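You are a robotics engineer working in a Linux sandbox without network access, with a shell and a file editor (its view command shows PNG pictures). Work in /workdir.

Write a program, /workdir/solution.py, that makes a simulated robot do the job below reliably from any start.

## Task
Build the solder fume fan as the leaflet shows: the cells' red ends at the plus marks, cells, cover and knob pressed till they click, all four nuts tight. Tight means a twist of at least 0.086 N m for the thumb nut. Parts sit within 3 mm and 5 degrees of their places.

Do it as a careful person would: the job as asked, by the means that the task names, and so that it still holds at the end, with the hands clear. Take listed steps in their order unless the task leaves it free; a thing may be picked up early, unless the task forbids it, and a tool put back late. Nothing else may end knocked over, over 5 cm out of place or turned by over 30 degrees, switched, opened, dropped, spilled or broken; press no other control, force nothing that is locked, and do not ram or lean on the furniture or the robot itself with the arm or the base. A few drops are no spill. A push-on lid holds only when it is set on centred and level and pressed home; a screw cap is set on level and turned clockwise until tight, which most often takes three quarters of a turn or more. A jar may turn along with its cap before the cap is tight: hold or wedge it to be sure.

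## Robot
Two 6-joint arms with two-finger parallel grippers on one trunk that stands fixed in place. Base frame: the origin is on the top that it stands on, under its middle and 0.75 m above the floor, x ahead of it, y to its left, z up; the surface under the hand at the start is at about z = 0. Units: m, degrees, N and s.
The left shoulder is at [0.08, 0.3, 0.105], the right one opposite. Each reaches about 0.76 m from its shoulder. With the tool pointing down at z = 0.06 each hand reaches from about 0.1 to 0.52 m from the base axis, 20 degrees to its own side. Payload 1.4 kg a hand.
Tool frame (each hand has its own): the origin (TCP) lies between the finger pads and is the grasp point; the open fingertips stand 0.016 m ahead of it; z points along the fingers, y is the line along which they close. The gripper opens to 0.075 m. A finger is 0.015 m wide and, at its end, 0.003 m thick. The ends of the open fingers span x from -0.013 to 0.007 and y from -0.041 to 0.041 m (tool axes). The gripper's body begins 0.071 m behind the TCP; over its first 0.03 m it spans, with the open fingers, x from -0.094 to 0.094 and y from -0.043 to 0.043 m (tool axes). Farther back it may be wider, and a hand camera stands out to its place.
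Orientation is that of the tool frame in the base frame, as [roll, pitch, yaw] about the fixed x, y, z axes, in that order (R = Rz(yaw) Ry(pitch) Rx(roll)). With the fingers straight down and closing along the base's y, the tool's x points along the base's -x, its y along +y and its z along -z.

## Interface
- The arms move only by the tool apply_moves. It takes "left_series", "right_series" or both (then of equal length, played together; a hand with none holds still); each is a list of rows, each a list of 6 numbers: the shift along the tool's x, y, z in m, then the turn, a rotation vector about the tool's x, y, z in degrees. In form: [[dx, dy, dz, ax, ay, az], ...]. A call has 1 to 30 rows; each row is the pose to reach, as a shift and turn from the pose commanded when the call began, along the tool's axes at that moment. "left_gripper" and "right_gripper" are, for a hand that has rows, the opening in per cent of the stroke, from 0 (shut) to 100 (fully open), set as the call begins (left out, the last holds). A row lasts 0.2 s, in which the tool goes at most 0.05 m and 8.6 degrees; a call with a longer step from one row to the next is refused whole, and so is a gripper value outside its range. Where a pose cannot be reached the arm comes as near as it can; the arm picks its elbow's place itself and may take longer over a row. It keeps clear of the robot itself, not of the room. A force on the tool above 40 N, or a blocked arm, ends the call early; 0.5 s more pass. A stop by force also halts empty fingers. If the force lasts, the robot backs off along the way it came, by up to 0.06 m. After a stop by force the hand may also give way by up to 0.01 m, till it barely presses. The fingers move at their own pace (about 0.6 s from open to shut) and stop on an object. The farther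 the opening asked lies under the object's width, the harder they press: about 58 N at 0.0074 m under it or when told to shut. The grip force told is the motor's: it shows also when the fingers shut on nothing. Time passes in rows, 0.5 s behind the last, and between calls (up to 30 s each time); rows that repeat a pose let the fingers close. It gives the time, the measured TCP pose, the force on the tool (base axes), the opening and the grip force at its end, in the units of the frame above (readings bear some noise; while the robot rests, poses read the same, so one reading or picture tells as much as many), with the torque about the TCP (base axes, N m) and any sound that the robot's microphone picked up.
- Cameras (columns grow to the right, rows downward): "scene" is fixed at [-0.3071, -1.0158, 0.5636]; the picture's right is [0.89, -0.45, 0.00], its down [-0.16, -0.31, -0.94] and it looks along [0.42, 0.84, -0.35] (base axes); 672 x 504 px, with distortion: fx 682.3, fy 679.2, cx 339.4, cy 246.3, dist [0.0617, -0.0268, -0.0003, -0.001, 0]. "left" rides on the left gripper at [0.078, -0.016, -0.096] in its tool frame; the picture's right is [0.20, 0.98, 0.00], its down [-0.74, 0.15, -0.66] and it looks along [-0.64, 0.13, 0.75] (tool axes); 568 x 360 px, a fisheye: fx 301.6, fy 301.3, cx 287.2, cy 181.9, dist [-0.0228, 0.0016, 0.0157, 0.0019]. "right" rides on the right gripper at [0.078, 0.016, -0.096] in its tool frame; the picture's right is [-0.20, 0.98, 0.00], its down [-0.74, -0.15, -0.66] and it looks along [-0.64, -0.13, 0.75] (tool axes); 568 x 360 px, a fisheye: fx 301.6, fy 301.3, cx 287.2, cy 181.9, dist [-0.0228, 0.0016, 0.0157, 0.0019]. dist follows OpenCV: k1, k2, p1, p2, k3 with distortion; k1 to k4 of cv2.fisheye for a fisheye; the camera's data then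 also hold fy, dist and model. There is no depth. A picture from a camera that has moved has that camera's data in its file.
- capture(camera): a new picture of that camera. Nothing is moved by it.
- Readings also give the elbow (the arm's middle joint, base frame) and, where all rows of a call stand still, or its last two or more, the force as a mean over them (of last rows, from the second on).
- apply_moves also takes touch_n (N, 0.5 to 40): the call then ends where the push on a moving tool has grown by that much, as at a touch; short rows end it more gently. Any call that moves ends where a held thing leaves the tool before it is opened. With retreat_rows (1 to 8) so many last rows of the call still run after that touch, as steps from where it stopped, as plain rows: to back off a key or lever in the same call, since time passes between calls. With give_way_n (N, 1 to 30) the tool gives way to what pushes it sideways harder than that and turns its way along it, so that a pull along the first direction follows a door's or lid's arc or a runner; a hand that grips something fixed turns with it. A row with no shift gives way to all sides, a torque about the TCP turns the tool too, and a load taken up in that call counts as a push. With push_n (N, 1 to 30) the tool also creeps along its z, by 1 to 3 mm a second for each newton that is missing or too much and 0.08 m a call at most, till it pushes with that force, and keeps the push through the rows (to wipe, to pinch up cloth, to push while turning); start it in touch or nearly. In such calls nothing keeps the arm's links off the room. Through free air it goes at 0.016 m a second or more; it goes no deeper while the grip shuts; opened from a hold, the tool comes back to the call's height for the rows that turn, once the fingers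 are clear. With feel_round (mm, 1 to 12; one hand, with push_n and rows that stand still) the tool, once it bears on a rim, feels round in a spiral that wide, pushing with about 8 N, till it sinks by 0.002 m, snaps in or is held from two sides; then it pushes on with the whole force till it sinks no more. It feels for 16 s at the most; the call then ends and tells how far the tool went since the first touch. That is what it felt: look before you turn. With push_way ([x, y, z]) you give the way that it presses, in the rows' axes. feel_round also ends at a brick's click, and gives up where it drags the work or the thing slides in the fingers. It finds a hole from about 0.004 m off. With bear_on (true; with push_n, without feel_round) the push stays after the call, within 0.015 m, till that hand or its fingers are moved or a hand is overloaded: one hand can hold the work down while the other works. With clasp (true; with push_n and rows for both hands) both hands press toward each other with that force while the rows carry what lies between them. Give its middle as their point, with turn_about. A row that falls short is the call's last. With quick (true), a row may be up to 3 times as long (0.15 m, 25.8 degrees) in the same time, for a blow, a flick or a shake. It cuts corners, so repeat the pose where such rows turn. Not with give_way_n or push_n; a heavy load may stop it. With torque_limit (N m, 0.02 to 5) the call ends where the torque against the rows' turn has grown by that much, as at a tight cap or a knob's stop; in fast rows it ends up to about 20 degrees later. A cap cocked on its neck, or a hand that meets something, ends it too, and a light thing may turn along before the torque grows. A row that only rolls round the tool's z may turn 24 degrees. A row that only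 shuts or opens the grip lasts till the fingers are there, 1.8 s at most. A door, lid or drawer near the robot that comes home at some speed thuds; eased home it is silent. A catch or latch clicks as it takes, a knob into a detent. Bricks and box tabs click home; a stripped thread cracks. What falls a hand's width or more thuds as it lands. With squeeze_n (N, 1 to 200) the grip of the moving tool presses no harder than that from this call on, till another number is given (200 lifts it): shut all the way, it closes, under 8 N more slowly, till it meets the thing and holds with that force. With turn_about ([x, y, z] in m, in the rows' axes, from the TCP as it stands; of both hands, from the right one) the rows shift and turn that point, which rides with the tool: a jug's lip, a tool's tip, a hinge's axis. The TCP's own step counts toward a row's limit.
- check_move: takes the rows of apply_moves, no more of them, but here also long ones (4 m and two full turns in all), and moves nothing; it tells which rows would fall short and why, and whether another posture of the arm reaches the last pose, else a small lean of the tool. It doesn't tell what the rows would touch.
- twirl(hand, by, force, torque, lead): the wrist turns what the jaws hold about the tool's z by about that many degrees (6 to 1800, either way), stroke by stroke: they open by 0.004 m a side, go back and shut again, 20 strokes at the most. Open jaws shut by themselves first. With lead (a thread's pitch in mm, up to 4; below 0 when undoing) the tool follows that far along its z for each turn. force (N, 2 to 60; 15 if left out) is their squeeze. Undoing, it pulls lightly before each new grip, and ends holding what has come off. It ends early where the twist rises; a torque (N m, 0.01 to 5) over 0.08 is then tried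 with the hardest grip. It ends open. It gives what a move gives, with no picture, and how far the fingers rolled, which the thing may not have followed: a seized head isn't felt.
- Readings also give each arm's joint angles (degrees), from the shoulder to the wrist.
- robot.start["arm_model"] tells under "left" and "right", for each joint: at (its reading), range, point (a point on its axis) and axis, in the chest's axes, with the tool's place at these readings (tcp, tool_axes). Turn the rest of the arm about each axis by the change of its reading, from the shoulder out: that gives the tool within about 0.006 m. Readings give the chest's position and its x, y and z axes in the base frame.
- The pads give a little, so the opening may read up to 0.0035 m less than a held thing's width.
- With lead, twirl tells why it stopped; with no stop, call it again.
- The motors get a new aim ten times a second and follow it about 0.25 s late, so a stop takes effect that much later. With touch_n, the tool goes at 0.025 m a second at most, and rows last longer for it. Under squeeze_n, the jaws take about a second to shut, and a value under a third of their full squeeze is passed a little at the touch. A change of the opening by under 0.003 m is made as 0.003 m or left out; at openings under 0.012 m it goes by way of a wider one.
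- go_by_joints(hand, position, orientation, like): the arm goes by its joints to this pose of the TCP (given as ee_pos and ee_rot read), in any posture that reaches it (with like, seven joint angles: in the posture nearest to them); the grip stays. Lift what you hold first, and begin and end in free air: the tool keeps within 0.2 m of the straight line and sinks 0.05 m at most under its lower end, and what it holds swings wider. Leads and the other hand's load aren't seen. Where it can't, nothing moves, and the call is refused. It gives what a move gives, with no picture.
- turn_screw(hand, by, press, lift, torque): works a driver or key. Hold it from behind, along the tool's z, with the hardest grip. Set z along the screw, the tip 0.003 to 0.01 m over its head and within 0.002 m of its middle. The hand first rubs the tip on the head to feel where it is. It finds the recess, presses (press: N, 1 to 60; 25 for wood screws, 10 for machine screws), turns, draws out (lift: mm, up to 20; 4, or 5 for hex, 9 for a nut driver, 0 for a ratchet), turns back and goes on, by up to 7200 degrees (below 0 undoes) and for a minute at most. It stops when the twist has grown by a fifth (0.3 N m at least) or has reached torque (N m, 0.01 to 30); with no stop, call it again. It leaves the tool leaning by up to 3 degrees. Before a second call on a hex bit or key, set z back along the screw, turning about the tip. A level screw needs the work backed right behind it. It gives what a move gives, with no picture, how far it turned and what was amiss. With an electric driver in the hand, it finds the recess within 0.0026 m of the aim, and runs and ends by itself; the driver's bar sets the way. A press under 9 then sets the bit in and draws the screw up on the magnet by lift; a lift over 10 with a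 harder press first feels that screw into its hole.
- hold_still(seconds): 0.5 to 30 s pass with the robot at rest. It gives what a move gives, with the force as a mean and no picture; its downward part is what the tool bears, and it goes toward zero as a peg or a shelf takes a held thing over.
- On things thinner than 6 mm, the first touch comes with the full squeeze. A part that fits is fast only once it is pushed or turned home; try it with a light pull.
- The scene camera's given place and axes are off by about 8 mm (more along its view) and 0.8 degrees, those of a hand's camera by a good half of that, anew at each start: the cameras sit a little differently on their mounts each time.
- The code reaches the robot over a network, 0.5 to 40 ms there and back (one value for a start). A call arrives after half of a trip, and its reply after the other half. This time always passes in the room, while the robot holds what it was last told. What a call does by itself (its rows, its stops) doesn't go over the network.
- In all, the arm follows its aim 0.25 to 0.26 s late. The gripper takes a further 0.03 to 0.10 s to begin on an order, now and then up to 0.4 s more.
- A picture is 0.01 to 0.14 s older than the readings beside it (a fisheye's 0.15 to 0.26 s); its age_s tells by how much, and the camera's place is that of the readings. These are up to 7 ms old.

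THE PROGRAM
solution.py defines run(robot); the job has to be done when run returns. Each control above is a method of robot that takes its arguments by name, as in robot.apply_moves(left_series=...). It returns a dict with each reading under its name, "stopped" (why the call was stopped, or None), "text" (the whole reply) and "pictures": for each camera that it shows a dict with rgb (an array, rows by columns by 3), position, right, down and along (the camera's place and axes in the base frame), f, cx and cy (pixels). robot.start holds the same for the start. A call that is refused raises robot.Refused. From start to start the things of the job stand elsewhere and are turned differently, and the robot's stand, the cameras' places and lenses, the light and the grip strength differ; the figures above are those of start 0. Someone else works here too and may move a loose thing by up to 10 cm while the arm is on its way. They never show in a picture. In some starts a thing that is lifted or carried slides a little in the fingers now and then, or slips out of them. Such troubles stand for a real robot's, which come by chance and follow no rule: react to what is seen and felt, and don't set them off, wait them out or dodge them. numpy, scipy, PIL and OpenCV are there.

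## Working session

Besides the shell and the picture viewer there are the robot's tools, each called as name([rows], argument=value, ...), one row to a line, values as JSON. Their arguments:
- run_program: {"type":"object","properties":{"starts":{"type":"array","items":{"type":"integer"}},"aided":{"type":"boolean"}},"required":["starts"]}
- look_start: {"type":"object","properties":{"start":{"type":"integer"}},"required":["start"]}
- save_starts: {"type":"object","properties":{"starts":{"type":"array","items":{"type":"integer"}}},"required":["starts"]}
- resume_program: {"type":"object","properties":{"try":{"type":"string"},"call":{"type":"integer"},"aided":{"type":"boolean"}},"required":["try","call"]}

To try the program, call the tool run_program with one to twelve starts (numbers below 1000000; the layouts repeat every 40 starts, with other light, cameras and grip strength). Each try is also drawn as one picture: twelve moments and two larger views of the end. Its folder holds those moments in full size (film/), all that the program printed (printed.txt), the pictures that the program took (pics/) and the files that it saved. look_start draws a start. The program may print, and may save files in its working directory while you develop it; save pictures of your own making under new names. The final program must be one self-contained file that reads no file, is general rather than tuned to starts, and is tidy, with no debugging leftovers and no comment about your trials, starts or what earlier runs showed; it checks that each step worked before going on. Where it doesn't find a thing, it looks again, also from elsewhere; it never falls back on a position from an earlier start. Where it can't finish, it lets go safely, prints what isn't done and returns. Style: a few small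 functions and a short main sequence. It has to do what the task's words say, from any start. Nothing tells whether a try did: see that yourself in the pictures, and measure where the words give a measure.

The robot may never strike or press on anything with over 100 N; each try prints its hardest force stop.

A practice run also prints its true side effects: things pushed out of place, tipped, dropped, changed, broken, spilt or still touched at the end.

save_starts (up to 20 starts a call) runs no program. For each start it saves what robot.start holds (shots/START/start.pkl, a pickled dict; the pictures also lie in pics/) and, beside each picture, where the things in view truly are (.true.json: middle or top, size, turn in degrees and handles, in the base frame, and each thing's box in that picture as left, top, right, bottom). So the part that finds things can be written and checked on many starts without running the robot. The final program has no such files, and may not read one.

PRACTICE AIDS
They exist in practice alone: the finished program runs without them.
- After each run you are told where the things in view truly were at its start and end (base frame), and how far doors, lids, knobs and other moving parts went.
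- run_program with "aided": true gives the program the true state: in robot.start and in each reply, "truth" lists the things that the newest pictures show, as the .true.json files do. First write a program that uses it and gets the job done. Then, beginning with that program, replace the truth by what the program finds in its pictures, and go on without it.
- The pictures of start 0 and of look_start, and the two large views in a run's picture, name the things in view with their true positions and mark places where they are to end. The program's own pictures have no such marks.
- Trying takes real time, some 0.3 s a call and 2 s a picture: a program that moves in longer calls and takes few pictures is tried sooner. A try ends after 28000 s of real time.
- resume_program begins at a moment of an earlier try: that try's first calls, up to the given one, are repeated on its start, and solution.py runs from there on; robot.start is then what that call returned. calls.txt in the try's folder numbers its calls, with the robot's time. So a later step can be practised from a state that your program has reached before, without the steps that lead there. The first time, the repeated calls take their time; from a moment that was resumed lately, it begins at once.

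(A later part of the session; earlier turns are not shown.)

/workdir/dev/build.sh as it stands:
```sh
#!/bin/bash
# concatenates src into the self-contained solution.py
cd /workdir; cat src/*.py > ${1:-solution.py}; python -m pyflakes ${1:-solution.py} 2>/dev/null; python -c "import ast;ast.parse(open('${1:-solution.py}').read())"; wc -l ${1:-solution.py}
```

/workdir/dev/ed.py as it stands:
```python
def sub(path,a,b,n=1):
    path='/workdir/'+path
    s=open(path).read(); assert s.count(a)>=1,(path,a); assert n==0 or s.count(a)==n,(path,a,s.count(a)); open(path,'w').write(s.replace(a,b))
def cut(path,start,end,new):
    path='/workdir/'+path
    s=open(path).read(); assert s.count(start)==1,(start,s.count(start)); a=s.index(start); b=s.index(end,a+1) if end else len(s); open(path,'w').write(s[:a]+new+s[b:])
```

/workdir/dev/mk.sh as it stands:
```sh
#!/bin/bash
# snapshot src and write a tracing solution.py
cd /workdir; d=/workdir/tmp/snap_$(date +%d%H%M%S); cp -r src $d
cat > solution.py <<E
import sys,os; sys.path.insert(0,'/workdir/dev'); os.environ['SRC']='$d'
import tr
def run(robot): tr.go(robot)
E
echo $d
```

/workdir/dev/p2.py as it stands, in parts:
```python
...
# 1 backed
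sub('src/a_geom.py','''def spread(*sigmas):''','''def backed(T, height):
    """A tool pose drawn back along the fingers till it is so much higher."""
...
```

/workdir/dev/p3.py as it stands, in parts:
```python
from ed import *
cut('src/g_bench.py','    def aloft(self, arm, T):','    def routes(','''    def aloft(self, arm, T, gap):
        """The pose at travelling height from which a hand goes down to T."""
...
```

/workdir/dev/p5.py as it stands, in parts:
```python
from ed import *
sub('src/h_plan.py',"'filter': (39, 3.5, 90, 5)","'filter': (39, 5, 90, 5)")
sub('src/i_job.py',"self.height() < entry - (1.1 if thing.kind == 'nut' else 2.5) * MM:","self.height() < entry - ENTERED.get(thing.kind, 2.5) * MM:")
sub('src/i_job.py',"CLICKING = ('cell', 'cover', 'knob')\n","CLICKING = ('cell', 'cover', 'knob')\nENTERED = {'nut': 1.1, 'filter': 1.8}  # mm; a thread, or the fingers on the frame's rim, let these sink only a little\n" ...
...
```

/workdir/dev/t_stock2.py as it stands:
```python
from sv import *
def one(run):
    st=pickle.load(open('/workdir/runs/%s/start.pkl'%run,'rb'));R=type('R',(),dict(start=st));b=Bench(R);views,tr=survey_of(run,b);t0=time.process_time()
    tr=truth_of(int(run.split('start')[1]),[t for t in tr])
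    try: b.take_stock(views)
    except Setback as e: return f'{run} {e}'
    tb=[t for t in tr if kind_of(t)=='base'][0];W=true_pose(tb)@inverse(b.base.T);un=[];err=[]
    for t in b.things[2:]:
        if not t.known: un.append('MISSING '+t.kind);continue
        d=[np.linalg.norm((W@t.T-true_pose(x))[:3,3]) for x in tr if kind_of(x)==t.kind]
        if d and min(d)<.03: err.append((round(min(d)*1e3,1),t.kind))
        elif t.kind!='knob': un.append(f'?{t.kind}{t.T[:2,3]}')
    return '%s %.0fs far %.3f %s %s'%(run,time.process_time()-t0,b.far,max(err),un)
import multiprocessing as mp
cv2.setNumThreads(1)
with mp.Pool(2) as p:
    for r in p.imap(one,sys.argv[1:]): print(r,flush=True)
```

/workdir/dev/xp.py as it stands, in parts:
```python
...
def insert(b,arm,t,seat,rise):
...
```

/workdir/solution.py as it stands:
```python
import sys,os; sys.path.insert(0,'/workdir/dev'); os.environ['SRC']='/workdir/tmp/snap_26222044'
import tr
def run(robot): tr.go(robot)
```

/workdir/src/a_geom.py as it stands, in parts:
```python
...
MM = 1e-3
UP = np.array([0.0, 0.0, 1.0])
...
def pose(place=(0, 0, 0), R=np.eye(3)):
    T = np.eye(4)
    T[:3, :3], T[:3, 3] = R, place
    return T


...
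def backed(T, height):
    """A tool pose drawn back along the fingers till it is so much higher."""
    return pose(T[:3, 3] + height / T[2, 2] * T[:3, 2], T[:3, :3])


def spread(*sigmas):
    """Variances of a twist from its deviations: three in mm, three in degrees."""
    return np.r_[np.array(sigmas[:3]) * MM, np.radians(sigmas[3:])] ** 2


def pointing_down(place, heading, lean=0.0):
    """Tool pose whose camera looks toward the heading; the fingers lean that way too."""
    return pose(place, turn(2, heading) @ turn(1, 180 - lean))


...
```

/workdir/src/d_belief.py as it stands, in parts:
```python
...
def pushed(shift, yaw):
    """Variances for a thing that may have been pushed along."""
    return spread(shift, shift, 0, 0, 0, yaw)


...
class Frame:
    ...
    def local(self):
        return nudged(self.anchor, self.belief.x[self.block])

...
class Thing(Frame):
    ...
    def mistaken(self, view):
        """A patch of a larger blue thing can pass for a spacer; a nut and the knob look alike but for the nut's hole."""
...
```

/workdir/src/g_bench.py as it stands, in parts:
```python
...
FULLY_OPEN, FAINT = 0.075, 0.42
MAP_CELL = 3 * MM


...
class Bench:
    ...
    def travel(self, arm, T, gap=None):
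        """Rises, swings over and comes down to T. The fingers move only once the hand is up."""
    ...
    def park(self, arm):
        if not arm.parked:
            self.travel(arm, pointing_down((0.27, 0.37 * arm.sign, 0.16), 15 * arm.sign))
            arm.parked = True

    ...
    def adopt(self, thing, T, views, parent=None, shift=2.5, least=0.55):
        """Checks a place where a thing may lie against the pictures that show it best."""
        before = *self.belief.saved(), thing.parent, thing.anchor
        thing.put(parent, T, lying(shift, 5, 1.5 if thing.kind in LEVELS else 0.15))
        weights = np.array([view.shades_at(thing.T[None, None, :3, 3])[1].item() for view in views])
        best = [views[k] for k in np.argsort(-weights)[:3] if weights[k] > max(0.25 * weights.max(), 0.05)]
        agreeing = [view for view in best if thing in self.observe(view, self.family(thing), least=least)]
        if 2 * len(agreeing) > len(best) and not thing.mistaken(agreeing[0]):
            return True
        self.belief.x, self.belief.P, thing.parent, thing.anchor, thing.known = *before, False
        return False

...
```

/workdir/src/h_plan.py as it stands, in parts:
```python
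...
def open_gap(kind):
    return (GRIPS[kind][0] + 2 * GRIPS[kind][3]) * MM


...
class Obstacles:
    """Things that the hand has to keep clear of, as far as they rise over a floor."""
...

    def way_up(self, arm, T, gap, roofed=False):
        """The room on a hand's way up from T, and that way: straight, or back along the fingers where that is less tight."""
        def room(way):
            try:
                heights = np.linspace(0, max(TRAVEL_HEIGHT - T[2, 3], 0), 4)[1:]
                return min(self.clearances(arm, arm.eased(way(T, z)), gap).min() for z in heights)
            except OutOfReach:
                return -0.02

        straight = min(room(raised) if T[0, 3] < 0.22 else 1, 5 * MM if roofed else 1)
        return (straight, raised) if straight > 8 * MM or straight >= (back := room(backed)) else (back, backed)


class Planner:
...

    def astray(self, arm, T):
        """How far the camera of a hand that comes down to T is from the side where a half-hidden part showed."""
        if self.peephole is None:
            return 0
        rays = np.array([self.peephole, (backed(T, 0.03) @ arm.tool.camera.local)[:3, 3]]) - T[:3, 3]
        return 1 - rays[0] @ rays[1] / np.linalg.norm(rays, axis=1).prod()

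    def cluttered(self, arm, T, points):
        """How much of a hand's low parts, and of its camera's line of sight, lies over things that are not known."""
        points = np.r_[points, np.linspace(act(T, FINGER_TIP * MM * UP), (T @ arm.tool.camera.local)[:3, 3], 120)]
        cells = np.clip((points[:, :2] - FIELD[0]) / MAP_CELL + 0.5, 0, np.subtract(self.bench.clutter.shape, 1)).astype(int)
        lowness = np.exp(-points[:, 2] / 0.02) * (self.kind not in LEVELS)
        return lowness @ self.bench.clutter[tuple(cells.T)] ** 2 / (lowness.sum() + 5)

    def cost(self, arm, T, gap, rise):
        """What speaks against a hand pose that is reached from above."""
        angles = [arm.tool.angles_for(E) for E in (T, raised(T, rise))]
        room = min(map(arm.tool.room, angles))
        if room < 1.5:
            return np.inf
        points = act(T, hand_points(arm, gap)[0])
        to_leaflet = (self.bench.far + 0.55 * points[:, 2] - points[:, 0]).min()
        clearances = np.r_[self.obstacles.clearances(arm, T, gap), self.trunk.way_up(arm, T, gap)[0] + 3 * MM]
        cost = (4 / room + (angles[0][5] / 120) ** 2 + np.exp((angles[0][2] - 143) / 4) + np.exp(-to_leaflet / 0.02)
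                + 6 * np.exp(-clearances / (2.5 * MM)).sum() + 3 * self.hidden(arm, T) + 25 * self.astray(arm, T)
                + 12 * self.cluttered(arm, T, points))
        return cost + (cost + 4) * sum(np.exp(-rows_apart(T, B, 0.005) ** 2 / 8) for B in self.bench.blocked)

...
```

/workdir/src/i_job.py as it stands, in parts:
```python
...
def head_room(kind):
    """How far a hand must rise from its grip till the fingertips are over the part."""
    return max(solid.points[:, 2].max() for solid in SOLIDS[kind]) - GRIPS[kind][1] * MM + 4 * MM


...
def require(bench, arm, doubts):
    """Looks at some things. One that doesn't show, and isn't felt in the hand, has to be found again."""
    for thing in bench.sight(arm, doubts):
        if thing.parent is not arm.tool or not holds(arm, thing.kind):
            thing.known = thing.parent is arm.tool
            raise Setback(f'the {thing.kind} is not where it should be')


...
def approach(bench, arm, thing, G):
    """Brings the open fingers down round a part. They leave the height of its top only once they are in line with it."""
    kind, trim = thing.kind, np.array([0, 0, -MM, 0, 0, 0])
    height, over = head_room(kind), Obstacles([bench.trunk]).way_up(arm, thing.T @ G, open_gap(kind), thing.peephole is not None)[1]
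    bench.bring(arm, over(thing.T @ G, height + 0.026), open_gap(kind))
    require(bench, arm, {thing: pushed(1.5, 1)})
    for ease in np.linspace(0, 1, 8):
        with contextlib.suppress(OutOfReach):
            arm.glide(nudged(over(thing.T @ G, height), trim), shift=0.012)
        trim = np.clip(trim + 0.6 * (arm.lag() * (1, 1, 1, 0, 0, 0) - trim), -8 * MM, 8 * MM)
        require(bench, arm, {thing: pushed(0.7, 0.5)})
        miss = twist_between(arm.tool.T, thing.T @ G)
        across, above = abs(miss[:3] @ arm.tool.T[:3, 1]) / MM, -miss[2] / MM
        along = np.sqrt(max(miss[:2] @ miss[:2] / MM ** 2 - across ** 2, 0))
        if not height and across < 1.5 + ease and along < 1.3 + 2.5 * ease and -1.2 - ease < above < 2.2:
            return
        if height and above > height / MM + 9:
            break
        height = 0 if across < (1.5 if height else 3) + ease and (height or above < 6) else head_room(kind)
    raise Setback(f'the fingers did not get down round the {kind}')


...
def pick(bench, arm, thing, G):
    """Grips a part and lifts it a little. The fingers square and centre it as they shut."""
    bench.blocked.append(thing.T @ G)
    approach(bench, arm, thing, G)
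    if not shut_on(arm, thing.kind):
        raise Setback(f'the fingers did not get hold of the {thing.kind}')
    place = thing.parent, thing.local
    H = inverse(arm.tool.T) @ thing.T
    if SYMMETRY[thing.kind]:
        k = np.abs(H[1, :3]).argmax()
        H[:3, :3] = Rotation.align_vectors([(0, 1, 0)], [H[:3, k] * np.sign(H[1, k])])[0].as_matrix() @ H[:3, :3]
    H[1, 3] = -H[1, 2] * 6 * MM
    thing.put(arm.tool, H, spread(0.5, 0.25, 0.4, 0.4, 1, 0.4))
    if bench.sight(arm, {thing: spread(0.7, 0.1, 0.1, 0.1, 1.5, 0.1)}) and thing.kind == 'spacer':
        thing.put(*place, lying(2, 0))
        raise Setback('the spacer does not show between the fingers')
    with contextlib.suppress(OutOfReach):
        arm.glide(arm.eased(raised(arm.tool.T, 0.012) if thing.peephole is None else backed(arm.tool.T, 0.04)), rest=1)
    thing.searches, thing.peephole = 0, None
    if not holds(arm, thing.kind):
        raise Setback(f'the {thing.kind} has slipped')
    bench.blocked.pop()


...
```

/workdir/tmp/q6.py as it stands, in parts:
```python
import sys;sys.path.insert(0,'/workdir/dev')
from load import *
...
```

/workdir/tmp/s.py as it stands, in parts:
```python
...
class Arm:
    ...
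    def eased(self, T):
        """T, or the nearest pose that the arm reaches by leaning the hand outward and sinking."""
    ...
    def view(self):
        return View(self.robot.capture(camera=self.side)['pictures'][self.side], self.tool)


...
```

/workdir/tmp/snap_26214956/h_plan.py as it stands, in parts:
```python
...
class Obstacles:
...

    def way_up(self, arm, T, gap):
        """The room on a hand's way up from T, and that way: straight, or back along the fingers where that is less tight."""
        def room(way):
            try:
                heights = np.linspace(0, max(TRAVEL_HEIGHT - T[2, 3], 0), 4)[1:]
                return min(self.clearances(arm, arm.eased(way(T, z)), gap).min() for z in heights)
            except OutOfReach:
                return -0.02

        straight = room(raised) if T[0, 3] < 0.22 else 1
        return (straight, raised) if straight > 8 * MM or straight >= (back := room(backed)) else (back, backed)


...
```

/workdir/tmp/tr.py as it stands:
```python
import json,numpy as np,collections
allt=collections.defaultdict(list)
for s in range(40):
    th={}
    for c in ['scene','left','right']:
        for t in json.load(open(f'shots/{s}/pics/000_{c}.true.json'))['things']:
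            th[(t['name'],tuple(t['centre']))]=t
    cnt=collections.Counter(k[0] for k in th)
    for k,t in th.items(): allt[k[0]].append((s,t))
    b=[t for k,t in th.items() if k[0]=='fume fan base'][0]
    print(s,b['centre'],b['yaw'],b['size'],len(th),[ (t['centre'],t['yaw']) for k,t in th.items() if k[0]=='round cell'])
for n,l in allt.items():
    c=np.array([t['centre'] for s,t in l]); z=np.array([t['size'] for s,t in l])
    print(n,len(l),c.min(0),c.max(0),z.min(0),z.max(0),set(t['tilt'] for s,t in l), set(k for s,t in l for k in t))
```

```bash
cd /workdir; cp -r src tmp/src_v035; cat > tmp/e1.py <<'E'
import sys; sys.path.insert(0,'/workdir/dev')
from ed import *
sub('src/a_geom.py','''def spread(*sigmas):''','''def crept(T, height):
    """Like backed, but the lowest part of the way lies flat, to get under an overhang."""
    return pose(2 * min(height, 0.011) * np.cross(UP, T[:3, 1])) @ backed(T, height)


def spread(*sigmas):''')
sub('src/g_bench.py','''            self.travel(arm, pointing_down((0.27, 0.37 * arm.sign, 0.16), 15 * arm.sign))''','''            self.travel(arm, arm.eased(pointing_down((0.28, 0.37 * arm.sign, 0.16), 15 * arm.sign, 5)))''')
sub('src/g_bench.py','''        if 2 * len(agreeing) > len(best) and not thing.mistaken(agreeing[0]):
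''','''        plainly = any(view.scores[thing][1] * np.linalg.norm((view.T - thing.T)[:3, 3]) > LEAST_OUTLINE for view in agreeing)
        if 2 * len(agreeing) > len(best) and plainly and not thing.mistaken(agreeing[0]):
''')
sub('src/g_bench.py','''MAP_CELL = 3 * MM
''','''LEAST_OUTLINE = 2.0  # edge samples times distance: about half of the smallest part's outline
MAP_CELL = 3 * MM
''')
sub('src/h_plan.py','def way_up(self, arm, T, gap, roofed=False):','def way_up(self, arm, T, gap):')
sub('src/h_plan.py','straight = min(room(raised) if T[0, 3] < 0.22 else 1, 5 * MM if roofed else 1)','straight = room(raised) if T[0, 3] < 0.22 else 1')
cut('src/h_plan.py','    def astray(self, arm, T):','    def cluttered(','''    def astray(self, arm, T):
        """How far a hand is from coming in low from the side where a half-hidden part showed."""
        if self.peephole is None:
            return 0
        rays = np.array([(self.peephole - T[:3, 3]) * (1, 1, 0), T[:3, :3] @ arm.tool.camera.local[:3, 3]])
        return 1 - rays[0] @ rays[1] / np.linalg.norm(rays, axis=1).prod()

''')
sub('src/h_plan.py','''self.trunk.way_up(arm, T, gap)[0] + 3 * MM]
''','''self.trunk.way_up(arm, T, gap)[0] + 3 * MM]
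        if self.peephole is not None:
            clearances = np.r_[clearances, self.obstacles.clearances(arm, crept(T, 0.011), gap)]
''')
sub('src/i_job.py','''    kind, trim = thing.kind, np.array([0, 0, -MM, 0, 0, 0])
    height, over = head_room(kind), Obstacles([bench.trunk]).way_up(arm, thing.T @ G, open_gap(kind), thing.peephole is not None)[1]
''','''    kind, exposed, trim = thing.kind, thing.peephole is None, np.array([0, 0, -MM, 0, 0, 0])
    height, over = head_room(kind), Obstacles([bench.trunk]).way_up(arm, thing.T @ G, open_gap(kind))[1] if exposed else crept
''')
sub('src/i_job.py','''        require(bench, arm, {thing: pushed(0.7, 0.5)})
''','''        require(bench, arm, {thing: pushed(0.7, 0.5)} if exposed else {})
''')
sub('src/i_job.py',''' and thing.kind == 'spacer':
        thing.put(*place''',''' and thing.kind == 'spacer' and thing.peephole is None:
        thing.put(*place''')
sub('src/i_job.py','else backed(arm.tool.T, 0.04)), rest=1)','else crept(arm.tool.T, 0.02)), rest=1)')
E
python tmp/e1.py; ls tmp/sv; cat dev/sv.py | head -40
```

```text
031_start10.pkl
031_start14.pkl
031_start15.pkl
031_start16.pkl
031_start3.pkl
031_start37.pkl
032_start17.pkl
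032_start19.pkl
032_start20.pkl
032_start21.pkl
032_start22.pkl
032_start23.pkl
032_start25.pkl
032_start26.pkl
032_start27.pkl
032_start28.pkl
"""survey views of a traced run"""
import load,harness
from load import *
def survey_of(run,b):
    run='/workdir/runs/'+run;log=pickle.load(open(run+'/calls.pkl','rb'));views=[];truth={}
    caps=[l[0] for l in log if l[1]=='capture'];fs=sorted([x for x in glob.glob(run+'/pics/*.png') if '/000_' not in x],key=lambda x:int(x.split('/')[-1].split('_')[0]))[-len(caps):]
    for n,name,kw,rep in log[:60]:
        if len(views)==16: break
        for t in rep.get('truth') or []: truth.setdefault((t['name'],tuple(t['centre'][:2])),t)
        if name=='apply_moves': b.arms['right_series' in kw].take_readings(rep)
        else:
            p=fs[caps.index(n)];j=json.load(open(p[:-3]+'json'));j['rgb']=np.ascontiguousarray(cv2.imread(p)[:,:,::-1]);views.append(View(j,b.arms[kw['camera']=='right'].tool))
    return views,list(truth.values())
```

```bash
cd /workdir; for r in runs/035_*; do echo $r $(grep -h " stock " $r/notes.txt | grep -o "[a-z]*:MISSING" | grep -v case); done; cd dev; time python t_stock2.py $(cd ../runs; ls -d 035_*) 2>&1 | cut -c1-200
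```

```text
runs/035_start0
runs/035_start1
runs/035_start2
runs/035_start23
runs/035_start30 spacer:MISSING
runs/035_start32
runs/035_start33
runs/035_start34
runs/035_start35 knob:MISSING
runs/035_start36
runs/035_start38
runs/035_start39
035_start0 33s far 0.515 (np.float64(3.1), 'cell') []
035_start1 34s far 0.516 (np.float64(2.3), 'cell') []
035_start2 30s far 0.506 (np.float64(2.4), 'nut') []
035_start23 30s far 0.508 (np.float64(2.1), 'cell') []
035_start30 32s far 0.502 (np.float64(1.9), 'frame') ['MISSING spacer']
035_start32 29s far 0.487 (np.float64(3.5), 'spacer') []
035_start33 33s far 0.515 (np.float64(2.6), 'frame') []
035_start34 32s far 0.487 (np.float64(2.7), 'nut') []
035_start35 31s far 0.461 (np.float64(2.8), 'frame') ['MISSING knob']
035_start36 30s far 0.513 (np.float64(2.5), 'cover') []
035_start38 30s far 0.453 (np.float64(1.7), 'cover') []
035_start39 30s far 0.444 (np.float64(2.8), 'spacer') []
real	3m10.702s
user	6m8.561s
sys	0m7.257s
```

```bash
cd /workdir; dev/build.sh tmp/built.py; dev/mk.sh
```

```text
1709 tmp/built.py
/workdir/tmp/snap_26232159
```

run_program(starts=[204,205,206,207,208,209,211,212,218,224,230,270], aided=true)

```text
start 204: the program ran to its end; ended at 1337 s after 717 calls; force stops 0; side effects: none; picture: runs/036_start204/film.png
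truly, at the start (base frame, m): fume fan base middle [0.252, 0.0, 0.037], turned -90.0 degrees; rubber spacer middle [0.151, -0.013, 0.005], turned 155.0 degrees; rubber spacer middle [0.174, 0.041, 0.005], turned 168.0 degrees; rubber spacer middle [0.149, -0.101, 0.005], turned 40.0 degrees; rubber spacer middle [0.196, -0.114, 0.005], turned 98.0 degrees; square fan middle [0.458, 0.088, 0.013], turned -81.0 degrees; filter frame middle [0.461, -0.004, 0.006], turned -83.0 degrees; carbon filter middle [0.459, -0.141, 0.005], turned -19.0 degrees; fan guard middle [0.372, 0.044, 0.016], turned -85.0 degrees; round cell middle [0.345, 0.14, 0.014], turned -85.0 degrees; round cell middle [0.383, 0.144, 0.014], turned 95.0 degrees; thumb nut middle [0.126, 0.028, 0.006], turned -103.0 degrees; thumb nut middle [0.146, 0.103, 0.006], turned -82.0 degrees; thumb nut middle [0.179, 0.159, 0.006], turned -65.0 degrees; thumb nut middle [0.243, 0.149, 0.006], turned -73.0 degrees; cell cover middle [0.365, -0.17, 0.012], turned -109.0 degrees
truly, at the end (base frame, m): fume fan base middle [0.254, -0.001, 0.037], turned -89.0 degrees; rubber spacer middle [0.238, -0.019, 0.02], turned -157.0 degrees; rubber spacer middle [0.239, -0.069, 0.02], turned 172.0 degrees; rubber spacer middle [0.289, -0.068, 0.02], turned -33.0 degrees; square fan middle [0.264, -0.043, 0.037], turned -89.0 degrees; filter frame middle [0.264, -0.043, 0.056], turned 1.0 degrees; carbon filter middle [0.264, -0.043, 0.057], turned 1.0 degrees; fan guard middle [0.263, -0.043, 0.064], turned -179.0 degrees; thumb nut middle [0.289, -0.068, 0.073], turned 145.0 degrees; thumb nut middle [0.288, -0.018, 0.073], turned -33.0 degrees; thumb nut middle [0.238, -0.019, 0.073], turned -114.0 degrees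; thumb nut middle [0.239, -0.069, 0.073], turned -175.0 degrees; cell cover middle [0.262, 0.039, 0.028], turned -89.0 degrees; speed knob middle [0.221, -0.006, 0.026], turned -136.0 degrees; arcade stick case middle [0.277, 0.365, 0.042], turned -90.0 degrees; green t-shirt middle [0.326, -0.345, 0.024], its own corners (two of the hem, then the upper outer ends) [[0.319, -0.315, 0.001], [0.307, -0.337, 0.001], [0.35, -0.394, 0.001], [0.246, -0.328, 0.007]], the middle of its top edge [0.387, -0.344, 0.01], 23% lying open
717 The fume fan is built.

start 205: the program ran to its end; ended at 1306 s after 656 calls; force stops 0; side effects: none; picture: runs/036_start205/film.png
truly, at the start (base frame, m): fume fan base middle [0.257, -0.023, 0.037], turned -88.0 degrees; rubber spacer middle [0.072, -0.003, 0.005], turned 137.0 degrees; rubber spacer middle [0.182, -0.124, 0.005], turned -151.0 degrees; rubber spacer middle [0.394, -0.059, 0.005], turned 158.0 degrees; rubber spacer middle [0.497, -0.102, 0.005], turned -89.0 degrees; square fan middle [0.474, 0.132, 0.013], turned 171.0 degrees; filter frame middle [0.466, 0.007, 0.006], turned -88.0 degrees; carbon filter middle [0.137, 0.13, 0.005], turned 29.0 degrees; fan guard middle [0.369, 0.064, 0.016], turned -92.0 degrees; round cell middle [0.284, 0.173, 0.009], turned 57.0 degrees; round cell middle [0.391, 0.161, 0.014], turned 88.0 degrees; thumb nut middle [0.135, 0.052, 0.006], turned 22.0 degrees; thumb nut middle [0.233, 0.091, 0.006], turned -93.0 degrees; thumb nut middle [0.248, 0.179, 0.006], turned -150.0 degrees; thumb nut middle [0.271, 0.11, 0.006], turned 127.0 degrees; cell cover middle [0.339, -0.181, 0.012], turned 5.0 degrees
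truly, at the end (base frame, m): fume fan base middle [0.257, -0.022, 0.037], turned -87.0 degrees; rubber spacer middle [0.244, -0.09, 0.02], turned -48.0 degrees; rubber spacer middle [0.291, -0.037, 0.02], turned 160.0 degrees; rubber spacer middle [0.294, -0.086, 0.02], turned 127.0 degrees; rubber spacer middle [0.241, -0.04, 0.02], turned 107.0 degrees; square fan middle [0.267, -0.063, 0.037], turned -177.0 degrees; filter frame middle [0.267, -0.064, 0.056], turned -177.0 degrees; carbon filter middle [0.268, -0.064, 0.057], turned 4.0 degrees; fan guard middle [0.268, -0.063, 0.064], turned -177.0 degrees; thumb nut middle [0.291, -0.037, 0.073], turned -81.0 degrees; thumb nut middle [0.294, -0.087, 0.073], turned -172.0 degrees; thumb nut middle [0.244, -0.09, 0.073], turned 66.0 degrees; thumb nut middle [0.241, -0.04, 0.073], turned 55.0 degrees; cell cover middle [0.263, 0.018, 0.028], turned 93.0 degrees; speed knob middle [0.223, -0.028, 0.026], turned 76.0 degrees; arcade stick case middle [0.277, 0.365, 0.042], turned -90.0 degrees
656 The fume fan is built.

start 206: the program ran to its end; ended at 1270 s after 657 calls; force stops 0; side effects: none; picture: runs/036_start206/film.png
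truly, at the start (base frame, m): fume fan base middle [0.267, 0.004, 0.037], turned -90.0 degrees; rubber spacer middle [0.11, 0.067, 0.005], turned -142.0 degrees; rubber spacer middle [0.4, -0.005, 0.005], turned 88.0 degrees; rubber spacer middle [0.057, -0.079, 0.005], turned -17.0 degrees; rubber spacer middle [0.362, -0.106, 0.005], turned -11.0 degrees; square fan middle [0.472, 0.072, 0.013], turned -67.0 degrees; filter frame middle [0.144, -0.012, 0.006], turned 11.0 degrees; carbon filter middle [0.362, -0.187, 0.005], turned 167.0 degrees; fan guard middle [0.365, 0.073, 0.016], turned -90.0 degrees; round cell middle [0.346, 0.171, 0.014], turned -90.0 degrees; round cell middle [0.384, 0.171, 0.014], turned 90.0 degrees; thumb nut middle [0.061, 0.107, 0.006], turned -40.0 degrees; thumb nut middle [0.178, 0.118, 0.006], turned 103.0 degrees; thumb nut middle [0.174, 0.159, 0.006], turned 16.0 degrees; thumb nut middle [0.295, 0.118, 0.006], turned -79.0 degrees; cell cover middle [0.423, -0.079, 0.012], turned 79.0 degrees
truly, at the end (base frame, m): fume fan base middle [0.266, 0.004, 0.037], turned -91.0 degrees; rubber spacer middle [0.248, -0.063, 0.02], turned 37.0 degrees; rubber spacer middle [0.249, -0.013, 0.02], turned 68.0 degrees; rubber spacer middle [0.298, -0.063, 0.02], turned -44.0 degrees; square fan middle [0.273, -0.038, 0.037], turned -91.0 degrees; filter frame middle [0.274, -0.038, 0.056], turned -1.0 degrees; carbon filter middle [0.273, -0.038, 0.057], turned -91.0 degrees; fan guard middle [0.274, -0.038, 0.064], turned 179.0 degrees; thumb nut middle [0.298, -0.064, 0.073], turned 177.0 degrees; thumb nut middle [0.299, -0.014, 0.073], turned 19.0 degrees; thumb nut middle [0.249, -0.013, 0.073], turned -21.0 degrees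; thumb nut middle [0.248, -0.063, 0.073], turned -139.0 degrees; cell cover middle [0.275, 0.044, 0.028], turned 89.0 degrees; speed knob middle [0.232, 0.0, 0.026], turned 73.0 degrees; arcade stick case middle [0.277, 0.365, 0.042], turned -90.0 degrees; green t-shirt middle [0.326, -0.345, 0.024], its own corners (two of the hem, then the upper outer ends) [[0.319, -0.315, 0.001], [0.307, -0.337, 0.001], [0.35, -0.394, 0.001], [0.246, -0.328, 0.007]], the middle of its top edge [0.387, -0.344, 0.01], 23% lying open
657 The fume fan is built.

start 207: the program ran to its end; ended at 1311 s after 660 calls; force stops 0; side effects: none; picture: runs/036_start207/film.png
truly, at the start (base frame, m): fume fan base middle [0.216, -0.004, 0.037], turned -138.0 degrees; rubber spacer middle [0.101, -0.141, 0.005], turned -22.0 degrees; rubber spacer middle [0.249, -0.232, 0.005], turned -104.0 degrees; rubber spacer middle [0.425, 0.022, 0.005], turned -165.0 degrees; rubber spacer middle [0.139, -0.201, 0.005], turned 80.0 degrees; square fan middle [0.465, 0.128, 0.013], turned -80.0 degrees; filter frame middle [0.404, -0.047, 0.006], turned -102.0 degrees; carbon filter middle [0.191, -0.186, 0.005], turned -58.0 degrees; fan guard middle [0.365, 0.073, 0.016], turned -90.0 degrees; round cell middle [0.346, 0.171, 0.014], turned -90.0 degrees; round cell middle [0.384, 0.171, 0.014], turned 90.0 degrees; thumb nut middle [0.061, 0.101, 0.006], turned 161.0 degrees; thumb nut middle [0.22, 0.154, 0.006], turned -93.0 degrees; thumb nut middle [0.249, 0.195, 0.006], turned -68.0 degrees; thumb nut middle [0.3, 0.121, 0.006], turned -59.0 degrees; cell cover middle [0.414, -0.168, 0.012], turned -56.0 degrees
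truly, at the end (base frame, m): fume fan base middle [0.215, -0.005, 0.037], turned -138.0 degrees; rubber spacer middle [0.187, -0.074, 0.02], turned -118.0 degrees; rubber spacer middle [0.154, -0.037, 0.02], turned -176.0 degrees; square fan middle [0.189, -0.039, 0.037], turned -48.0 degrees; filter frame middle [0.189, -0.039, 0.056], turned -48.0 degrees; carbon filter middle [0.19, -0.04, 0.057], turned -138.0 degrees; fan guard middle [0.189, -0.039, 0.064], turned -138.0 degrees; thumb nut middle [0.187, -0.075, 0.073], turned 154.0 degrees; thumb nut middle [0.191, -0.004, 0.073], turned -118.0 degrees; thumb nut middle [0.224, -0.041, 0.073], turned -116.0 degrees; thumb nut middle [0.154, -0.037, 0.073], turned -87.0 degrees; cell cover middle [0.25, 0.016, 0.028], turned 42.0 degrees; speed knob middle [0.189, 0.017, 0.026], turned -157.0 degrees; arcade stick case middle [0.277, 0.365, 0.042], turned -90.0 degrees; green t-shirt middle [0.326, -0.345, 0.024], its own corners (two of the hem, then the upper outer ends) [[0.319, -0.315, 0.001], [0.307, -0.337, 0.001], [0.35, -0.394, 0.001], [0.246, -0.328, 0.007]], the middle of its top edge [0.387, -0.344, 0.01], 23% lying open; yellow arcade button middle [0.409, 0.361, 0.016], turned 95.0 degrees
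660 The fume fan is built.

start 208: the program ran to its end; ended at 1334 s after 706 calls; force stops 0; side effects: none; picture: runs/036_start208/film.png
truly, at the start (base frame, m): fume fan base middle [0.166, -0.128, 0.037], turned 2.0 degrees; rubber spacer middle [0.278, -0.077, 0.005], turned -17.0 degrees; rubber spacer middle [0.421, -0.065, 0.005], turned 118.0 degrees; rubber spacer middle [0.086, 0.026, 0.005], turned -177.0 degrees; square fan middle [0.454, 0.019, 0.013], turned -89.0 degrees; filter frame middle [0.284, -0.014, 0.006], turned -106.0 degrees; carbon filter middle [0.466, -0.135, 0.005], turned -36.0 degrees; fan guard middle [0.373, 0.004, 0.016], turned -89.0 degrees; round cell middle [0.352, 0.101, 0.014], turned -89.0 degrees; round cell middle [0.39, 0.102, 0.014], turned 91.0 degrees; thumb nut middle [0.17, 0.181, 0.006], turned 4.0 degrees; thumb nut middle [0.201, 0.078, 0.006], turned 44.0 degrees; thumb nut middle [0.246, 0.135, 0.006], turned -66.0 degrees; thumb nut middle [0.176, -0.017, 0.006], turned -140.0 degrees; cell cover middle [0.323, -0.195, 0.012], turned -79.0 degrees; speed knob middle [0.218, 0.027, 0.008], turned 35.0 degrees
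truly, at the end (base frame, m): fume fan base middle [0.167, -0.128, 0.037], turned 2.0 degrees; rubber spacer middle [0.232, -0.093, 0.02], turned -20.0 degrees; rubber spacer middle [0.183, -0.095, 0.02], turned 24.0 degrees; rubber spacer middle [0.235, -0.142, 0.02], turned -82.0 degrees; square fan middle [0.209, -0.118, 0.037], turned -88.0 degrees; filter frame middle [0.208, -0.119, 0.056], turned -178.0 degrees; carbon filter middle [0.208, -0.118, 0.057], turned -88.0 degrees; fan guard middle [0.208, -0.118, 0.064], turned -88.0 degrees; thumb nut middle [0.234, -0.143, 0.073], turned -40.0 degrees; thumb nut middle [0.182, -0.095, 0.073], turned 8.0 degrees; thumb nut middle [0.232, -0.093, 0.073], turned 176.0 degrees; cell cover middle [0.126, -0.122, 0.028], turned -178.0 degrees; speed knob middle [0.172, -0.162, 0.026], turned -99.0 degrees; arcade stick case middle [0.277, 0.315, 0.042], turned -90.0 degrees; green t-shirt middle [0.326, -0.395, 0.024], its own corners (two of the hem, then the upper outer ends) [[0.319, -0.365, 0.001], [0.307, -0.387, 0.001], [0.35, -0.444, 0.001], [0.246, -0.378, 0.007]], the middle of its top edge [0.387, -0.394, 0.01], 23% lying open; green arcade button middle [0.409, 0.369, 0.016], turned 21.0 degrees
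69 Setback: the left hand was stopped (stopped in row 5 (left hand): the held thing left the tool; the commanded pose is now the measured one).
104 Setback: the cell did not go home.
193 Setback: the spacer is not where it should be.
706 The fume fan is built.

start 209: the program ran to its end; ended at 1281 s after 654 calls; force stops 0; side effects: none; picture: runs/036_start209/film.png
truly, at the start (base frame, m): fume fan base middle [0.255, -0.037, 0.037], turned -85.0 degrees; rubber spacer middle [0.206, -0.171, 0.005], turned 145.0 degrees; rubber spacer middle [0.158, -0.044, 0.005], turned 51.0 degrees; rubber spacer middle [0.454, -0.151, 0.005], turned 163.0 degrees; rubber spacer middle [0.26, 0.14, 0.005], turned -135.0 degrees; square fan middle [0.451, 0.089, 0.013], turned -93.0 degrees; filter frame middle [0.469, -0.04, 0.006], turned -14.0 degrees; carbon filter middle [0.074, 0.085, 0.005], turned 104.0 degrees; fan guard middle [0.365, 0.073, 0.016], turned -90.0 degrees; round cell middle [0.346, 0.171, 0.014], turned -90.0 degrees; round cell middle [0.384, 0.171, 0.014], turned 90.0 degrees; thumb nut middle [0.189, 0.21, 0.006], turned -106.0 degrees; thumb nut middle [0.28, 0.077, 0.006], turned -79.0 degrees; thumb nut middle [0.219, 0.127, 0.006], turned 32.0 degrees; thumb nut middle [0.35, 0.002, 0.006], turned -104.0 degrees; cell cover middle [0.379, -0.166, 0.012], turned -102.0 degrees
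truly, at the end (base frame, m): fume fan base middle [0.257, -0.037, 0.037], turned -84.0 degrees; rubber spacer middle [0.292, -0.05, 0.02], turned 118.0 degrees; rubber spacer middle [0.296, -0.1, 0.02], turned 11.0 degrees; rubber spacer middle [0.247, -0.105, 0.02], turned -134.0 degrees; square fan middle [0.269, -0.078, 0.037], turned -84.0 degrees; filter frame middle [0.27, -0.077, 0.056], turned -84.0 degrees; carbon filter middle [0.27, -0.077, 0.057], turned 6.0 degrees; fan guard middle [0.269, -0.077, 0.064], turned -174.0 degrees; thumb nut middle [0.247, -0.105, 0.073], turned 119.0 degrees; thumb nut middle [0.242, -0.055, 0.073], turned -150.0 degrees; thumb nut middle [0.292, -0.05, 0.073], turned -30.0 degrees; thumb nut middle [0.297, -0.1, 0.073], turned -71.0 degrees; cell cover middle [0.261, 0.004, 0.028], turned -84.0 degrees; speed knob middle [0.224, -0.044, 0.026], turned 113.0 degrees; arcade stick case middle [0.277, 0.365, 0.042], turned -90.0 degrees; green t-shirt middle [0.326, -0.345, 0.024], its own corners (two of the hem, then the upper outer ends) [[0.319, -0.315, 0.001], [0.307, -0.337, 0.001], [0.35, -0.394, 0.001], [0.246, -0.328, 0.007]], the middle of its top edge [0.387, -0.344, 0.01], 23% lying open
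200 Setback: the spacer needs another grip.
654 The fume fan is built.

start 211: the program ran to its end; ended at 1415 s after 757 calls; force stops 0; side effects: none; picture: runs/036_start211/film.png
truly, at the start (base frame, m): fume fan base middle [0.229, -0.011, 0.037], turned 87.0 degrees; rubber spacer middle [0.18, -0.136, 0.005], turned -139.0 degrees; rubber spacer middle [0.104, -0.054, 0.005], turned 85.0 degrees; rubber spacer middle [0.13, -0.206, 0.005], turned 71.0 degrees; rubber spacer middle [0.23, -0.137, 0.005], turned -160.0 degrees; square fan middle [0.458, 0.01, 0.013], turned -61.0 degrees; filter frame middle [0.463, -0.123, 0.006], turned 115.0 degrees; carbon filter middle [0.104, 0.165, 0.005], turned 2.0 degrees; fan guard middle [0.365, 0.073, 0.016], turned -90.0 degrees; round cell middle [0.307, 0.154, 0.009], turned 90.0 degrees; round cell middle [0.403, 0.182, 0.013], turned 7.0 degrees; thumb nut middle [0.231, 0.166, 0.006], turned 93.0 degrees; thumb nut middle [0.115, 0.019, 0.006], turned -73.0 degrees; thumb nut middle [0.234, 0.097, 0.006], turned -95.0 degrees; thumb nut middle [0.27, 0.142, 0.006], turned -80.0 degrees; cell cover middle [0.376, -0.115, 0.012], turned -85.0 degrees
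truly, at the end (base frame, m): fume fan base middle [0.232, -0.012, 0.037], turned 86.0 degrees; rubber spacer middle [0.25, 0.003, 0.02], turned -28.0 degrees; rubber spacer middle [0.2, 0.007, 0.02], turned -71.0 degrees; square fan middle [0.227, 0.03, 0.037], turned -94.0 degrees; filter frame middle [0.227, 0.03, 0.056], turned 86.0 degrees; carbon filter middle [0.227, 0.029, 0.057], turned -4.0 degrees; fan guard middle [0.227, 0.03, 0.064], turned 176.0 degrees; thumb nut middle [0.2, 0.007, 0.073], turned 33.0 degrees; thumb nut middle [0.204, 0.057, 0.073], turned -28.0 degrees; thumb nut middle [0.254, 0.054, 0.073], turned 73.0 degrees; thumb nut middle [0.25, 0.004, 0.073], turned 151.0 degrees; cell cover middle [0.221, -0.051, 0.028], turned -94.0 degrees; speed knob middle [0.266, -0.011, 0.026], turned -104.0 degrees; arcade stick case middle [0.277, 0.365, 0.042], turned -90.0 degrees; green t-shirt middle [0.326, -0.345, 0.024], its own corners (two of the hem, then the upper outer ends) [[0.319, -0.315, 0.001], [0.307, -0.337, 0.001], [0.35, -0.394, 0.001], [0.246, -0.328, 0.007]], the middle of its top edge [0.387, -0.344, 0.01], 23% lying open; yellow arcade button middle [0.409, 0.361, 0.016], turned 95.0 degrees
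68 Setback: the cell needs another grip.
439 Setback: the nut did not go in.
757 The fume fan is built.

start 212: the program ran to its end; ended at 1268 s after 649 calls; force stops 0; side effects: none; picture: runs/036_start212/film.png
truly, at the start (base frame, m): fume fan base middle [0.25, 0.022, 0.037], turned -89.0 degrees; rubber spacer middle [0.125, 0.036, 0.005], turned 34.0 degrees; rubber spacer middle [0.139, -0.242, 0.005], turned 142.0 degrees; rubber spacer middle [0.124, -0.074, 0.005], turned 170.0 degrees; rubber spacer middle [0.163, 0.016, 0.005], turned -48.0 degrees; square fan middle [0.473, 0.045, 0.013], turned 54.0 degrees; filter frame middle [0.246, -0.178, 0.006], turned 103.0 degrees; carbon filter middle [0.471, -0.074, 0.005], turned 141.0 degrees; fan guard middle [0.353, 0.069, 0.016], turned -90.0 degrees; round cell middle [0.335, 0.167, 0.014], turned -90.0 degrees; round cell middle [0.373, 0.167, 0.014], turned 90.0 degrees; thumb nut middle [0.137, 0.151, 0.006], turned -145.0 degrees; thumb nut middle [0.188, 0.2, 0.006], turned -43.0 degrees; thumb nut middle [0.163, 0.089, 0.006], turned -59.0 degrees; thumb nut middle [0.237, 0.18, 0.006], turned -138.0 degrees; cell cover middle [0.354, -0.116, 0.012], turned -164.0 degrees
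truly, at the end (base frame, m): fume fan base middle [0.251, 0.021, 0.037], turned -90.0 degrees; rubber spacer middle [0.233, -0.045, 0.02], turned 143.0 degrees; rubber spacer middle [0.283, -0.046, 0.02], turned 114.0 degrees; square fan middle [0.258, -0.021, 0.037], turned 89.0 degrees; filter frame middle [0.258, -0.021, 0.056], turned 179.0 degrees; carbon filter middle [0.258, -0.02, 0.057], turned 180.0 degrees; fan guard middle [0.258, -0.021, 0.064], turned 179.0 degrees; thumb nut middle [0.233, 0.004, 0.073], turned 153.0 degrees; thumb nut middle [0.233, -0.046, 0.073], turned 158.0 degrees; thumb nut middle [0.283, -0.046, 0.073], turned -144.0 degrees; thumb nut middle [0.283, 0.004, 0.073], turned -174.0 degrees; cell cover middle [0.259, 0.061, 0.028], turned -91.0 degrees; speed knob middle [0.217, 0.017, 0.026], turned 77.0 degrees; arcade stick case middle [0.277, 0.365, 0.042], turned -90.0 degrees; green t-shirt middle [0.326, -0.345, 0.024], its own corners (two of the hem, then the upper outer ends) [[0.319, -0.315, 0.001], [0.307, -0.337, 0.001], [0.35, -0.394, 0.001], [0.246, -0.328, 0.007]], the middle of its top edge [0.387, -0.344, 0.01], 23% lying open; yellow arcade button middle [0.409, 0.361, 0.016], turned 95.0 degrees
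649 The fume fan is built.

start 218: the program ran to its end; ended at 1431 s after 758 calls; force stops 0; side effects: none; picture: runs/036_start218/film.png
truly, at the start (base frame, m): fume fan base middle [0.167, 0.036, 0.037], turned 177.0 degrees; rubber spacer middle [0.215, -0.059, 0.005], turned -67.0 degrees; rubber spacer middle [0.265, -0.116, 0.005], turned 111.0 degrees; rubber spacer middle [0.124, -0.171, 0.005], turned 8.0 degrees; rubber spacer middle [0.06, -0.096, 0.005], turned 163.0 degrees; square fan middle [0.462, 0.121, 0.013], turned 114.0 degrees; filter frame middle [0.462, -0.043, 0.006], turned -88.0 degrees; carbon filter middle [0.365, -0.078, 0.005], turned -151.0 degrees; fan guard middle [0.359, 0.041, 0.016], turned -92.0 degrees; round cell middle [0.343, 0.14, 0.014], turned -92.0 degrees; round cell middle [0.381, 0.139, 0.014], turned 88.0 degrees; thumb nut middle [0.139, 0.22, 0.006], turned -76.0 degrees; thumb nut middle [0.161, 0.149, 0.006], turned -111.0 degrees; thumb nut middle [0.332, 0.213, 0.006], turned 167.0 degrees; thumb nut middle [0.291, 0.026, 0.006], turned 121.0 degrees; cell cover middle [0.382, -0.164, 0.012], turned -92.0 degrees
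truly, at the end (base frame, m): fume fan base middle [0.165, 0.035, 0.037], turned 179.0 degrees; rubber spacer middle [0.097, 0.004, 0.02], turned -65.0 degrees; rubber spacer middle [0.098, 0.054, 0.02], turned -104.0 degrees; square fan middle [0.123, 0.028, 0.037], turned 88.0 degrees; filter frame middle [0.122, 0.028, 0.056], turned -91.0 degrees; carbon filter middle [0.123, 0.027, 0.057], turned -91.0 degrees; fan guard middle [0.123, 0.028, 0.064], turned 179.0 degrees; thumb nut middle [0.098, 0.054, 0.073], turned -83.0 degrees; thumb nut middle [0.147, 0.003, 0.073], turned 177.0 degrees; thumb nut middle [0.148, 0.053, 0.073], turned 110.0 degrees; thumb nut middle [0.097, 0.004, 0.073], turned 58.0 degrees; cell cover middle [0.205, 0.026, 0.028], turned 178.0 degrees; speed knob middle [0.162, 0.07, 0.026], turned 75.0 degrees; arcade stick case middle [0.277, 0.365, 0.042], turned -90.0 degrees; green t-shirt middle [0.326, -0.345, 0.024], its own corners (two of the hem, then the upper outer ends) [[0.319, -0.315, 0.001], [0.307, -0.337, 0.001], [0.35, -0.394, 0.001], [0.246, -0.328, 0.007]], the middle of its top edge [0.387, -0.344, 0.01], 23% lying open; yellow arcade button middle [0.409, 0.361, 0.016], turned 95.0 degrees
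85 Setback: the cover is not where it should be.
758 The fume fan is built.

start 224: the program ran to its end; ended at 1352 s after 720 calls; force stops 0; side effects: none; picture: runs/036_start224/film.png
truly, at the start (base frame, m): fume fan base middle [0.134, -0.019, 0.037], turned 80.0 degrees; rubber spacer middle [0.148, 0.121, 0.005], turned -86.0 degrees; rubber spacer middle [0.312, 0.004, 0.005], turned -80.0 degrees; rubber spacer middle [0.327, -0.069, 0.005], turned 72.0 degrees; rubber spacer middle [0.138, -0.199, 0.005], turned 50.0 degrees; square fan middle [0.466, 0.15, 0.013], turned 76.0 degrees; filter frame middle [0.393, 0.01, 0.006], turned 120.0 degrees; carbon filter middle [0.464, -0.125, 0.005], turned -13.0 degrees; fan guard middle [0.365, 0.123, 0.016], turned -90.0 degrees; round cell middle [0.239, 0.162, 0.009], turned 81.0 degrees; round cell middle [0.384, 0.221, 0.014], turned 90.0 degrees; thumb nut middle [0.136, 0.229, 0.006], turned -65.0 degrees; thumb nut middle [0.22, 0.098, 0.006], turned 142.0 degrees; thumb nut middle [0.235, 0.228, 0.006], turned -129.0 degrees; thumb nut middle [0.303, 0.065, 0.006], turned -36.0 degrees; cell cover middle [0.383, -0.137, 0.012], turned -91.0 degrees
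truly, at the end (base frame, m): fume fan base middle [0.133, -0.017, 0.037], turned 80.0 degrees; rubber spacer middle [0.103, 0.006, 0.02], turned -93.0 degrees; rubber spacer middle [0.153, -0.003, 0.02], turned 13.0 degrees; square fan middle [0.132, 0.026, 0.037], turned 80.0 degrees; filter frame middle [0.132, 0.026, 0.056], turned 80.0 degrees; carbon filter middle [0.132, 0.025, 0.057], turned -10.0 degrees; fan guard middle [0.132, 0.026, 0.064], turned 170.0 degrees; thumb nut middle [0.161, 0.047, 0.073], turned -127.0 degrees; thumb nut middle [0.152, -0.003, 0.073], turned 97.0 degrees; thumb nut middle [0.103, 0.006, 0.073], turned 152.0 degrees; thumb nut middle [0.112, 0.055, 0.073], turned -117.0 degrees; cell cover middle [0.118, -0.055, 0.028], turned -100.0 degrees; speed knob middle [0.167, -0.018, 0.026], turned 117.0 degrees; arcade stick case middle [0.277, 0.415, 0.042], turned -90.0 degrees; green t-shirt middle [0.326, -0.295, 0.024], its own corners (two of the hem, then the upper outer ends) [[0.319, -0.265, 0.001], [0.307, -0.287, 0.001], [0.35, -0.344, 0.001], [0.246, -0.278, 0.007]], the middle of its top edge [0.387, -0.294, 0.01], 23% lying open; blue arcade button middle [0.409, 0.353, 0.016], turned -90.0 degrees
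720 The fume fan is built.

start 230: the program ran to its end; ended at 1438 s after 732 calls; force stops 0; side effects: none; picture: runs/036_start230/film.png
truly, at the start (base frame, m): fume fan base middle [0.24, -0.046, 0.037], turned 93.0 degrees; rubber spacer middle [0.215, 0.068, 0.005], turned 96.0 degrees; rubber spacer middle [0.262, 0.142, 0.005], turned -54.0 degrees; rubber spacer middle [0.407, -0.039, 0.005], turned 10.0 degrees; square fan middle [0.47, 0.05, 0.013], turned -89.0 degrees; filter frame middle [0.467, -0.045, 0.006], turned -77.0 degrees; carbon filter middle [0.065, -0.128, 0.005], turned 45.0 degrees; fan guard middle [0.38, 0.05, 0.016], turned -86.0 degrees; round cell middle [0.355, 0.146, 0.014], turned -86.0 degrees; round cell middle [0.393, 0.149, 0.014], turned 94.0 degrees; thumb nut middle [0.107, 0.126, 0.006], turned -160.0 degrees; thumb nut middle [0.123, 0.089, 0.006], turned -166.0 degrees; thumb nut middle [0.205, 0.2, 0.006], turned -95.0 degrees; thumb nut middle [0.296, 0.106, 0.006], turned 114.0 degrees; cell cover middle [0.447, -0.143, 0.012], turned 168.0 degrees; speed knob middle [0.342, -0.075, 0.008], turned -76.0 degrees
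truly, at the end (base frame, m): fume fan base middle [0.241, -0.045, 0.037], turned 92.0 degrees; rubber spacer middle [0.207, -0.03, 0.02], turned -154.0 degrees; rubber spacer middle [0.257, -0.028, 0.02], turned 59.0 degrees; square fan middle [0.231, -0.004, 0.037], turned -88.0 degrees; filter frame middle [0.231, -0.004, 0.056], turned 2.0 degrees; carbon filter middle [0.231, -0.004, 0.057], turned 92.0 degrees; fan guard middle [0.231, -0.004, 0.064], turned -178.0 degrees; thumb nut middle [0.256, 0.022, 0.073], turned 86.0 degrees; thumb nut middle [0.206, 0.02, 0.073], turned 177.0 degrees; thumb nut middle [0.257, -0.028, 0.073], turned -149.0 degrees; thumb nut middle [0.207, -0.03, 0.073], turned 53.0 degrees; cell cover middle [0.234, -0.086, 0.028], turned -88.0 degrees; speed knob middle [0.275, -0.04, 0.026], turned -94.0 degrees; arcade stick case middle [0.277, 0.365, 0.042], turned -90.0 degrees; green t-shirt middle [0.325, -0.354, 0.022], its own corners (two of the hem, then the upper outer ends) [[0.318, -0.321, 0.001], [0.306, -0.344, 0.001], [0.347, -0.4, 0.001], [0.242, -0.331, 0.007]], the middle of its top edge [0.386, -0.355, 0.01], 23% lying open; yellow arcade button middle [0.409, 0.361, 0.016], turned 95.0 degrees
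137 Setback: the spacer is not where it should be.
285 Setback: the fingers did not get hold of the spacer.
288 Setback: the spacer is not where it should be.
732 The fume fan is built.

start 270: the program ran to its end; ended at 1469 s after 755 calls; force stops 0; side effects: none; picture: runs/036_start270/film.png
truly, at the start (base frame, m): fume fan base middle [0.24, -0.046, 0.037], turned 93.0 degrees; rubber spacer middle [0.215, 0.068, 0.005], turned 96.0 degrees; rubber spacer middle [0.262, 0.142, 0.005], turned -54.0 degrees; rubber spacer middle [0.407, -0.039, 0.005], turned 10.0 degrees; square fan middle [0.47, 0.05, 0.013], turned -89.0 degrees; filter frame middle [0.467, -0.045, 0.006], turned -77.0 degrees; carbon filter middle [0.065, -0.128, 0.005], turned 45.0 degrees; fan guard middle [0.38, 0.05, 0.016], turned -86.0 degrees; round cell middle [0.355, 0.146, 0.014], turned -86.0 degrees; round cell middle [0.393, 0.149, 0.014], turned 94.0 degrees; thumb nut middle [0.107, 0.126, 0.006], turned -160.0 degrees; thumb nut middle [0.123, 0.089, 0.006], turned -166.0 degrees; thumb nut middle [0.205, 0.2, 0.006], turned -95.0 degrees; thumb nut middle [0.296, 0.106, 0.006], turned 114.0 degrees; cell cover middle [0.447, -0.143, 0.012], turned 168.0 degrees; speed knob middle [0.342, -0.075, 0.008], turned -76.0 degrees
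truly, at the end (base frame, m): fume fan base middle [0.244, -0.045, 0.037], turned 92.0 degrees; rubber spacer middle [0.258, 0.022, 0.02], turned -28.0 degrees; rubber spacer middle [0.209, 0.021, 0.02], turned 100.0 degrees; rubber spacer middle [0.261, -0.028, 0.02], turned -97.0 degrees; rubber spacer middle [0.211, -0.029, 0.02], turned 17.0 degrees; square fan middle [0.235, -0.004, 0.037], turned -88.0 degrees; filter frame middle [0.235, -0.003, 0.056], turned 2.0 degrees; carbon filter middle [0.235, -0.004, 0.057], turned 92.0 degrees; fan guard middle [0.234, -0.004, 0.064], turned -178.0 degrees; thumb nut middle [0.259, 0.023, 0.073], turned 165.0 degrees; thumb nut middle [0.209, 0.021, 0.073], turned 174.0 degrees; thumb nut middle [0.26, -0.027, 0.073], turned 158.0 degrees; thumb nut middle [0.21, -0.029, 0.073], turned 33.0 degrees; cell cover middle [0.237, -0.085, 0.028], turned -88.0 degrees; speed knob middle [0.278, -0.04, 0.026], turned -104.0 degrees; arcade stick case middle [0.277, 0.365, 0.042], turned -90.0 degrees
138 Setback: the spacer is not where it should be.
204 Setback: the spacer does not show between the fingers.
305 Setback: the fingers did not get hold of the spacer.
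308 Setback: the spacer is not where it should be.
755 The fume fan is built.
```

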